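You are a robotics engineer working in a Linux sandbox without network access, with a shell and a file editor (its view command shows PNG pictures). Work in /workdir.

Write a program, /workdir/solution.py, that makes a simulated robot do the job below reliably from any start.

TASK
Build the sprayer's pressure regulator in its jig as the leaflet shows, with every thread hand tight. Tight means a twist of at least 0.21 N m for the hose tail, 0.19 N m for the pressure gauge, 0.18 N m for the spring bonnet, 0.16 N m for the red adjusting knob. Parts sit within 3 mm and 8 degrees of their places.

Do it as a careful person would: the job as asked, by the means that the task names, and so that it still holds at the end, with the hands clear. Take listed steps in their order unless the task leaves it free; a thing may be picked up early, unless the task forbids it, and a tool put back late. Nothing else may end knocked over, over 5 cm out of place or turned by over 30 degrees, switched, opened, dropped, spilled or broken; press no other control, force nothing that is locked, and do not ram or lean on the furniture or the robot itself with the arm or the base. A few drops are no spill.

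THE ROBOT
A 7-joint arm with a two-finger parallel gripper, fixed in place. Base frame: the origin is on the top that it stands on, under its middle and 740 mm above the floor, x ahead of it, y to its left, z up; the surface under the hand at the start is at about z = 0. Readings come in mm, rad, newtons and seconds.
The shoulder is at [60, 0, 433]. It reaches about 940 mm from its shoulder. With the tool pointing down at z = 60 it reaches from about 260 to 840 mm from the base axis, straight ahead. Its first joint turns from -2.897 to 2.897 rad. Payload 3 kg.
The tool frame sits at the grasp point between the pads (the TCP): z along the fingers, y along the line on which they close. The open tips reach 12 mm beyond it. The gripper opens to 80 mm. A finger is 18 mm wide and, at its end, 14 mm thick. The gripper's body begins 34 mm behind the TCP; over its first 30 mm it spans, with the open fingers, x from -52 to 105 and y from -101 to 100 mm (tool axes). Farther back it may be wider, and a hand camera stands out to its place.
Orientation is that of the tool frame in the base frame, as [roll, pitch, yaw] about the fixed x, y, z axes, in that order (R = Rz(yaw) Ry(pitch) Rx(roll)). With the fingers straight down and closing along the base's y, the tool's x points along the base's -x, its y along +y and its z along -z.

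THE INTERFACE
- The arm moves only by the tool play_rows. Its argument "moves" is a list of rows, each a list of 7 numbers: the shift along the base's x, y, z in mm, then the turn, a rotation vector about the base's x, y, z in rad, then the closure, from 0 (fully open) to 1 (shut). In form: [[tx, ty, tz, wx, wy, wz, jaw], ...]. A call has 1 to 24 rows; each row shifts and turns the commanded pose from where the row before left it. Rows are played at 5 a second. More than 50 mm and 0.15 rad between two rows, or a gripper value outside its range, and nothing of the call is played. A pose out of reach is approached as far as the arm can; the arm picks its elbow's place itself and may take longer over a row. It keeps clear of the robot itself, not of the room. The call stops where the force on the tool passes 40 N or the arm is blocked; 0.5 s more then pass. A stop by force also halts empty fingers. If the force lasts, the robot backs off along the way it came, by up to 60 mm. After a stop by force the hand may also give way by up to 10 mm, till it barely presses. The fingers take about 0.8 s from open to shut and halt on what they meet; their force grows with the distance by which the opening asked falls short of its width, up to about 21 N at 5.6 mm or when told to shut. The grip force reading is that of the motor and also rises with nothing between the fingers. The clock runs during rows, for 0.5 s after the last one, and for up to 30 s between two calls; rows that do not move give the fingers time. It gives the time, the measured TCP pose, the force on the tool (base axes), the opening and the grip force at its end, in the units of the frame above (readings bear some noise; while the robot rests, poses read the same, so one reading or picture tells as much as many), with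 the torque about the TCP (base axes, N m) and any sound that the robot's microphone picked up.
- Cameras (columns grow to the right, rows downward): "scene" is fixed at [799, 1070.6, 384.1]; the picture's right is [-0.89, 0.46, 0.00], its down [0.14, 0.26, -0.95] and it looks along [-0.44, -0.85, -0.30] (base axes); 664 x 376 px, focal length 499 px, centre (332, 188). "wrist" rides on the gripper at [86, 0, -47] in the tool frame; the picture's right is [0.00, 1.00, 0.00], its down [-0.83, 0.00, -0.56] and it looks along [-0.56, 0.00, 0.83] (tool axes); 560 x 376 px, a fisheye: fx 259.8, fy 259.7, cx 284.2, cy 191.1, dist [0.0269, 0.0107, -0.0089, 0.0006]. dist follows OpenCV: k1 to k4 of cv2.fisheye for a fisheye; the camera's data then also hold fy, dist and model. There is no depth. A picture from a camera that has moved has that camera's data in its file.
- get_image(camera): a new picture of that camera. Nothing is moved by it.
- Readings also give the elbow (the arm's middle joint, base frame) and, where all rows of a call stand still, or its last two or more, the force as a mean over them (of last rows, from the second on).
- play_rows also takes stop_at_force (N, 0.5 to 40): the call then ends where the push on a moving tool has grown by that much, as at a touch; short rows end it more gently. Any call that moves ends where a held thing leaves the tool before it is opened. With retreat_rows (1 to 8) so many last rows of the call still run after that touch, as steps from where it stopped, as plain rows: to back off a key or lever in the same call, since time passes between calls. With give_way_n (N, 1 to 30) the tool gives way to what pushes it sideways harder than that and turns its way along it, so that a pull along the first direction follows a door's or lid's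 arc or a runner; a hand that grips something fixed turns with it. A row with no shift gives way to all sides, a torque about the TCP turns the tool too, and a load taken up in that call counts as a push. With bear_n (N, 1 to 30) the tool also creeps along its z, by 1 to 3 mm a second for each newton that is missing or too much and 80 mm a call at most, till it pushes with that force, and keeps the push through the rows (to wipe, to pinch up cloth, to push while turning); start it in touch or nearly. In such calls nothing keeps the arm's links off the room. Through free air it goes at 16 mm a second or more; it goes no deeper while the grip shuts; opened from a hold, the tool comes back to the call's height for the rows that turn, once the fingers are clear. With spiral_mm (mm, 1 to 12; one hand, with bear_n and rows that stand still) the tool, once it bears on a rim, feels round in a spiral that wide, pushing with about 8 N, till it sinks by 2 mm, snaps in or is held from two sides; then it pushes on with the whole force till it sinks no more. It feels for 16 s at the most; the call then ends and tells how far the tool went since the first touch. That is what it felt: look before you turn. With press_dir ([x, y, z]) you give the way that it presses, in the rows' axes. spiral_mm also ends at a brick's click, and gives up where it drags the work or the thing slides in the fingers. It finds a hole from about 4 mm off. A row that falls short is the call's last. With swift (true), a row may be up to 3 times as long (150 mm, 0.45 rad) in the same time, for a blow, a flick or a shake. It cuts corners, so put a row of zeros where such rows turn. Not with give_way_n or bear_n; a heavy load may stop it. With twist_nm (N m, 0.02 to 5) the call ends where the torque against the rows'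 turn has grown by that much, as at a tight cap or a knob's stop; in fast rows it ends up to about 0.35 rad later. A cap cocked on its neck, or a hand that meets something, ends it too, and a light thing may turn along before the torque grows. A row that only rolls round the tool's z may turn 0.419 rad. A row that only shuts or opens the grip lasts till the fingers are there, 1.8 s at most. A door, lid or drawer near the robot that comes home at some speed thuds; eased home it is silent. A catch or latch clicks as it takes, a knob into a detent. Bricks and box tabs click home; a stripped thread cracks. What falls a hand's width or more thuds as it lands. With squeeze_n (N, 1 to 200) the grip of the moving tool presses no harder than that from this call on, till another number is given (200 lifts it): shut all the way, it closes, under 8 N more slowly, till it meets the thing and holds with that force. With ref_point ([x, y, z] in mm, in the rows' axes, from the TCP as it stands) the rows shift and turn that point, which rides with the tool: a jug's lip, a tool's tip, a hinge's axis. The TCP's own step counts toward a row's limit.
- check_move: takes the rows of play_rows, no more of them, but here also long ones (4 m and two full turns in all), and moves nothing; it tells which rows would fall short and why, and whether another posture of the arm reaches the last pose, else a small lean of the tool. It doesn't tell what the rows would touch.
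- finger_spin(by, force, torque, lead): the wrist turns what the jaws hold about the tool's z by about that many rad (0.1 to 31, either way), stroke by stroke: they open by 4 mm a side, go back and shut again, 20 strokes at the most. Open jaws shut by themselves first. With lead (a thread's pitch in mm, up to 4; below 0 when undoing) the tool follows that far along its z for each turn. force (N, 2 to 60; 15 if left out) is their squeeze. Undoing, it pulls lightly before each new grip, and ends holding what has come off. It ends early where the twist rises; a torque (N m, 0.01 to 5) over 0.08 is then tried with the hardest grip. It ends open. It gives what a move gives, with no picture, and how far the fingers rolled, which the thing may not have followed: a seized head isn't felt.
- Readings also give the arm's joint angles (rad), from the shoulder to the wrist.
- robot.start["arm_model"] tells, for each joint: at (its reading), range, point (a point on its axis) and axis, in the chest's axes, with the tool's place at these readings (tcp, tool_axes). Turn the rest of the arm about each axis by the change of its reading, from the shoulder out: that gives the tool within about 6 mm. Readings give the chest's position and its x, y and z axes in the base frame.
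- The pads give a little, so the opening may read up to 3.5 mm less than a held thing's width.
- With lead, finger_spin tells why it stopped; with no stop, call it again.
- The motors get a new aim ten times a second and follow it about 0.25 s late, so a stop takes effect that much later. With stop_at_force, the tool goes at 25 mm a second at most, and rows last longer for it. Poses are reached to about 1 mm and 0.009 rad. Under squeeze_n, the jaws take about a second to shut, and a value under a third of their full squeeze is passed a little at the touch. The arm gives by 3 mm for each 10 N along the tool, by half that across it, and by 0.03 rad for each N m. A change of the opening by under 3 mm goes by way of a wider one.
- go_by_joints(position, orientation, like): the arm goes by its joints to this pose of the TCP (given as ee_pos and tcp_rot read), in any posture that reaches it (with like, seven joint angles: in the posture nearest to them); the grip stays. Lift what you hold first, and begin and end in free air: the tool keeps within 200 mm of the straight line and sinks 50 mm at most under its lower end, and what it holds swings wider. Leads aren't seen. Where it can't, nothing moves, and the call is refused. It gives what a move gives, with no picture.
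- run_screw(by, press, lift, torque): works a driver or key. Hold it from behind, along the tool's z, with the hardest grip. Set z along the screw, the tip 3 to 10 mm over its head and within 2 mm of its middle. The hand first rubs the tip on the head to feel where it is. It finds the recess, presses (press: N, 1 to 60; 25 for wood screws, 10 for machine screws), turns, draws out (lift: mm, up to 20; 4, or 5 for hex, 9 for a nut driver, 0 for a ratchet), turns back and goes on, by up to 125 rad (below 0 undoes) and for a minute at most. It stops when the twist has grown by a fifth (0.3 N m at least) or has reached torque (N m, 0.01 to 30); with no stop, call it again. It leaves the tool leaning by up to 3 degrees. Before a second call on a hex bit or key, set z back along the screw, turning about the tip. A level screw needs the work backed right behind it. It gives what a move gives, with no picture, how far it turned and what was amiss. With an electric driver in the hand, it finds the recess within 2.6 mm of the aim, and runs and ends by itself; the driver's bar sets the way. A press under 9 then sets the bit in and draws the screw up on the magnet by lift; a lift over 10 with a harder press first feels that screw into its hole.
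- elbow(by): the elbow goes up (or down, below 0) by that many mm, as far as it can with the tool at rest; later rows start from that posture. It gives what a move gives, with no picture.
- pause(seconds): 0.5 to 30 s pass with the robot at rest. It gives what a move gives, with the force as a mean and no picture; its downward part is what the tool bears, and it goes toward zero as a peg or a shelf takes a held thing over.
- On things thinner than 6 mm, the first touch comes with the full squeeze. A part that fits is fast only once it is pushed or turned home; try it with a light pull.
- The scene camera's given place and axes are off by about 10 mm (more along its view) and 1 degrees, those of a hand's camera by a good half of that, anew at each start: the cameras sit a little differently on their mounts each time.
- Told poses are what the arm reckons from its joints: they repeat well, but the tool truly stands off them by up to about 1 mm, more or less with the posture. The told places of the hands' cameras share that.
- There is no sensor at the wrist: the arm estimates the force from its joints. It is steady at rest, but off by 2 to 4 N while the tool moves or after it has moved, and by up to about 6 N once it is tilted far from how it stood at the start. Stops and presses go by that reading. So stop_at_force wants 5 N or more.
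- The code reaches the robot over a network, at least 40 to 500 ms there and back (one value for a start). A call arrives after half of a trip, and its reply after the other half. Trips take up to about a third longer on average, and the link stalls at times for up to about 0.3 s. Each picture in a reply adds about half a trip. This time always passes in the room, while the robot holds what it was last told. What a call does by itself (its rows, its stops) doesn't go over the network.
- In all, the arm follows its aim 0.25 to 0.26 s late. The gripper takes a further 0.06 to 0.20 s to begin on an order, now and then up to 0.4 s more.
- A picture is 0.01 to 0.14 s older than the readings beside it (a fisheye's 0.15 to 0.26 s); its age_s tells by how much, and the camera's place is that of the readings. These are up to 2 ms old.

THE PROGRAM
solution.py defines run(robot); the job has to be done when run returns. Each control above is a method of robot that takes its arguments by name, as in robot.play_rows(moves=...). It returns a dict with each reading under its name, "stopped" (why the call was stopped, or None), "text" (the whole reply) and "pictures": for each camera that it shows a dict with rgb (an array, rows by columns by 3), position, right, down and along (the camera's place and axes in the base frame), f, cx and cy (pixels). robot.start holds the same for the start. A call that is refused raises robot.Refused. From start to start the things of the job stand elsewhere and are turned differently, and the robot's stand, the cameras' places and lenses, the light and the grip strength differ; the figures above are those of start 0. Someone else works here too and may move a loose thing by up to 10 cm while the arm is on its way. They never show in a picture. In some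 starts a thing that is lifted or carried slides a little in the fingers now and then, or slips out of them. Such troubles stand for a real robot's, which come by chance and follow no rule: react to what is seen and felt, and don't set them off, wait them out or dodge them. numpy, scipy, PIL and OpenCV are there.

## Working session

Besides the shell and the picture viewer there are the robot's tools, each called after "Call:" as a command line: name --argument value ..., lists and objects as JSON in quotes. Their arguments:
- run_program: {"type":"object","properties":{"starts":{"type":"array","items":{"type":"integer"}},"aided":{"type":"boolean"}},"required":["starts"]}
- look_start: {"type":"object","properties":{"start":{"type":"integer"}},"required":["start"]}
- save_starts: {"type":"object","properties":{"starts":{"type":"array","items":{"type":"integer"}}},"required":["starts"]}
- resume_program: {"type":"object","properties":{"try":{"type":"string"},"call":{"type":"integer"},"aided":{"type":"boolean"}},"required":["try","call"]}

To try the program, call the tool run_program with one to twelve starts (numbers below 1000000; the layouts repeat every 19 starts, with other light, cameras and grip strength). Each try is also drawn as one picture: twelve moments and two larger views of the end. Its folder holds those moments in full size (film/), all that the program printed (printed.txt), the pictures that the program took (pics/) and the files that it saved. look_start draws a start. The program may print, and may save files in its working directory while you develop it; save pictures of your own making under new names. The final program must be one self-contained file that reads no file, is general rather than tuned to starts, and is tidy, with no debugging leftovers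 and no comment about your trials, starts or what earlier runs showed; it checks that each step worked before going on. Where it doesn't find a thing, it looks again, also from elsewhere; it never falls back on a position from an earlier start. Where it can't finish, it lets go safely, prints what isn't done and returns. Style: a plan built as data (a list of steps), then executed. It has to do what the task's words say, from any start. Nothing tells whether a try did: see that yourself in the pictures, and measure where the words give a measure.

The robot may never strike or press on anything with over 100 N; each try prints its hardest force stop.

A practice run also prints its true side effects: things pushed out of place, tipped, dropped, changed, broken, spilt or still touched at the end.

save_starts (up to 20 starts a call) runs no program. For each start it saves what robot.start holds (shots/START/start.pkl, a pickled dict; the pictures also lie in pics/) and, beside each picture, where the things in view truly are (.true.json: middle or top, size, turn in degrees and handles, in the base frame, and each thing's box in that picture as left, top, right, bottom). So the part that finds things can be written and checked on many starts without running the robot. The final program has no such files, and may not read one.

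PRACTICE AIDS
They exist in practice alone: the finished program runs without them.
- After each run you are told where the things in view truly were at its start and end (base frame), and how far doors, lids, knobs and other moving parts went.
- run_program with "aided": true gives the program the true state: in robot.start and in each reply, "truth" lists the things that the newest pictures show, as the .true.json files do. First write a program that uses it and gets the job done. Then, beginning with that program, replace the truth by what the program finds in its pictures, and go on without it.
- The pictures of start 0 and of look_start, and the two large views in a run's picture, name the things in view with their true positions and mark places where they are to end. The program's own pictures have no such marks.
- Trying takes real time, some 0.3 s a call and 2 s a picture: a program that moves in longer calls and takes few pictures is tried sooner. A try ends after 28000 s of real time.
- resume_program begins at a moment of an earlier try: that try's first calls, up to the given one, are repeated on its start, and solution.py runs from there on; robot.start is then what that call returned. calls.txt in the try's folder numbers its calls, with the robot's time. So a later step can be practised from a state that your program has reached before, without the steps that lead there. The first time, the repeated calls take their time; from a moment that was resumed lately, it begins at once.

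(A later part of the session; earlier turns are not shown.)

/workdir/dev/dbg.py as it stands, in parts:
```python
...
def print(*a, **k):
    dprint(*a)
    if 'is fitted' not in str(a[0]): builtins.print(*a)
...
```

```bash
cd /workdir; cat > solution.py <<'E'
import numpy as np
def run(robot):
    D = []
    def yaw():
        return {t['name'].split()[-1]: t['yaw'] for t in robot.get_image(camera='wrist')['truth']}['tail']
    def rel(): return (yaw() - y0 + 180) % 360 - 180
    def row(w, j, n=1, **k): return robot.play_rows(moves=[[0,0,0,0,0,w,j]]*n, **k)
    j = 1 - robot.start['width'] / 80 - .1; y0 = yaw(); U = []
    for k in range(40):
        o = row(0, 1, 4, squeeze_n=200); row(.04, 1, 20); U.append(rel())
        if U[-1] > 20: break
        row(0, j, 3); row(-.1, j, 8)
    print(y0, 'grip', o['gripper_force'], 'undo', U); y = U[-1]
    for cycle in range(20):
        for i in range(16):
            a = row(-.12 if y > 22 else -.04, 1); last, y = y, rel(); D.append((y, a['wrist_torque'][2]))
            if y <= 2 or i > 3 and last - y < 1: break
        for k in range(6):
            row(.05, 1, 12); y = rel()
            if y > 20: break
            row(0, j, 3); row(-.1, j, 5); row(0, 1, 4)
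    row(0, j, 3); F = []
    for cycle in range(20):
        row(.1, j, 7); F += [row(-.05, j)['wrist_torque'][2] for i in range(14)][2:]
    D = np.array(D); print('free %.3f' % np.mean(F))
    for lo, hi in [(25, 90), (18, 25), (14, 18), (11, 14), (9, 11), (7, 9), (5, 7), (3, 5), (1, 3), (-9, 1)]:
        s = D[(D[:, 0] >= lo) & (D[:, 0] < hi)]
        if len(s): print('%.1f n%d %.3f' % (s[:, 0].mean(), len(s), s[:, 1].mean() - np.mean(F)), end=' | ')
E
cp solution.py dev/curve2.py
```

```text
(no output)
```

Call:
resume_program --try "030_start320" --call 427 --aided true

```text
start 320: the program ran to its end; ended at 1503 s after 813 calls; force stops 0; side effects: none; picture: runs/040_start320/film.png
truly, at the start (base frame, mm): steel seat ring middle [759.0, 374.0, 20.0], turned 146.0 degrees; white valve poppet middle [368.0, 305.0, 29.0], turned -92.0 degrees; blue valve spring middle [552.0, 161.0, 29.0], turned -28.0 degrees; spring button middle [730.0, 413.0, 22.0], turned -142.0 degrees; green outlet strainer middle [612.0, 409.0, 26.0], turned -131.0 degrees; hose tail middle [665.0, 481.0, 38.0], turned 55.0 degrees; pressure gauge middle [184.0, 336.0, 20.0], turned 71.0 degrees; spring bonnet middle [414.0, 373.0, 47.0], turned 101.0 degrees; red adjusting knob middle [464.0, 447.0, 33.0], turned 100.0 degrees; regulator body middle [482.0, 296.0, 39.0], turned -135.0 degrees; regulator board middle [481.0, 297.0, 16.0], turned -135.0 degrees
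truly, at the end (base frame, mm): steel seat ring middle [759.0, 374.0, 20.0], turned 146.0 degrees; white valve poppet middle [368.0, 305.0, 29.0], turned -92.0 degrees; spring button middle [730.0, 413.0, 22.0], turned -142.0 degrees; hose tail middle [517.0, 348.0, 72.0], turned 135.0 degrees; pressure gauge middle [430.0, 260.0, 63.0], turned -135.0 degrees; spring bonnet middle [414.0, 373.0, 47.0], turned 101.0 degrees; red adjusting knob middle [464.0, 447.0, 33.0], turned 100.0 degrees; regulator body middle [482.0, 296.0, 39.0], turned -135.0 degrees; regulator board middle [481.0, 297.0, 16.0], turned -135.0 degrees; regulator leaflet middle [695.0, 115.0, 133.0], turned -134.0 degrees
102.0 grip 21.1 undo [2.0, 6.0, 43.0]
free -0.011
27.1 n11 -0.037 | 20.3 n31 -0.007 | 15.5 n30 0.019 | 11.9 n34 0.060 | 9.1 n18 0.127 | 7.2 n20 0.148 | 5.5 n38 0.205 | 3.6 n47 0.231 |
```

```bash
cd /workdir; cp dev/final.py solution.py; md5sum solution.py
```

```text
be218d492e2e95424e8b76779fe150c3  solution.py
```

```bash
cd /workdir; md5sum solution.py runs/03[123]_*/solution.py | cut -c1-32 | sort | uniq -c; grep -nE "truth|open\(|pickle|imwrite|time\.sleep" solution.py; cat runs/03[123]_*/printed.txt | grep -v "is fitted" | sed 's/as the .* slipped/slipped/' | sort | uniq -c; cat runs/03[123]_*/printed.txt | grep -c "is fitted"; python - <<'E'
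import cv2,glob,numpy as np
T=[]
for d in sorted(glob.glob('runs/03[123]_*')):
    im=cv2.resize(cv2.imread(d+'/film.png')[600:,700:1220],(260,200),interpolation=cv2.INTER_AREA); cv2.putText(im,d[-3:],(2,195),0,.5,(255,255,255),2); T.append(im)
T.append(0*T[0]); cv2.imwrite('/tmp/a.png',np.vstack([np.hstack(T[i:i+5]) for i in range(0,20,5)]))
E
```

```text
     20 be218d492e2e95424e8b76779fe150c3
      1 Trying again, as the arm refused a move.
      1 Trying again, as the blue valve spring did not go in.
      1 Trying again, as the white valve poppet did not go in.
      9 Trying again, slipped out of the fingers.
171
```

View /tmp/a.png

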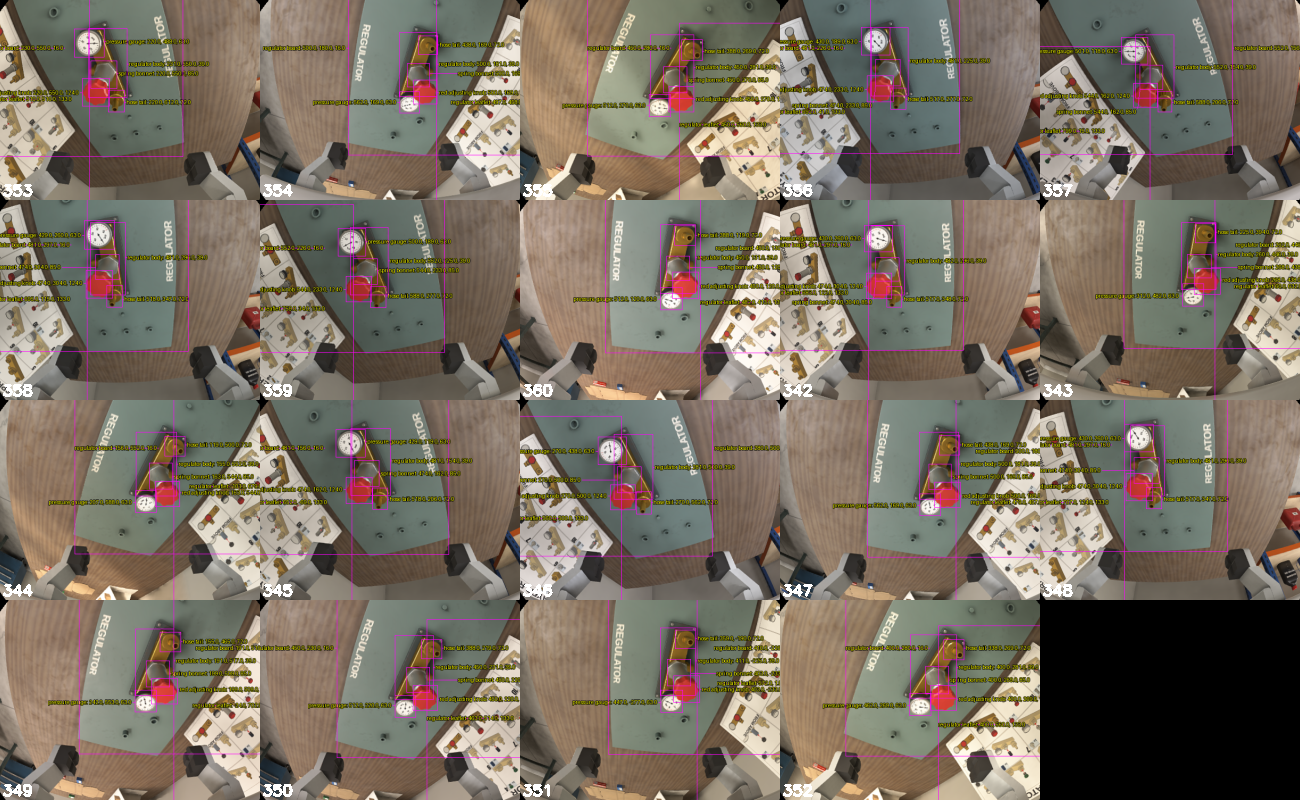

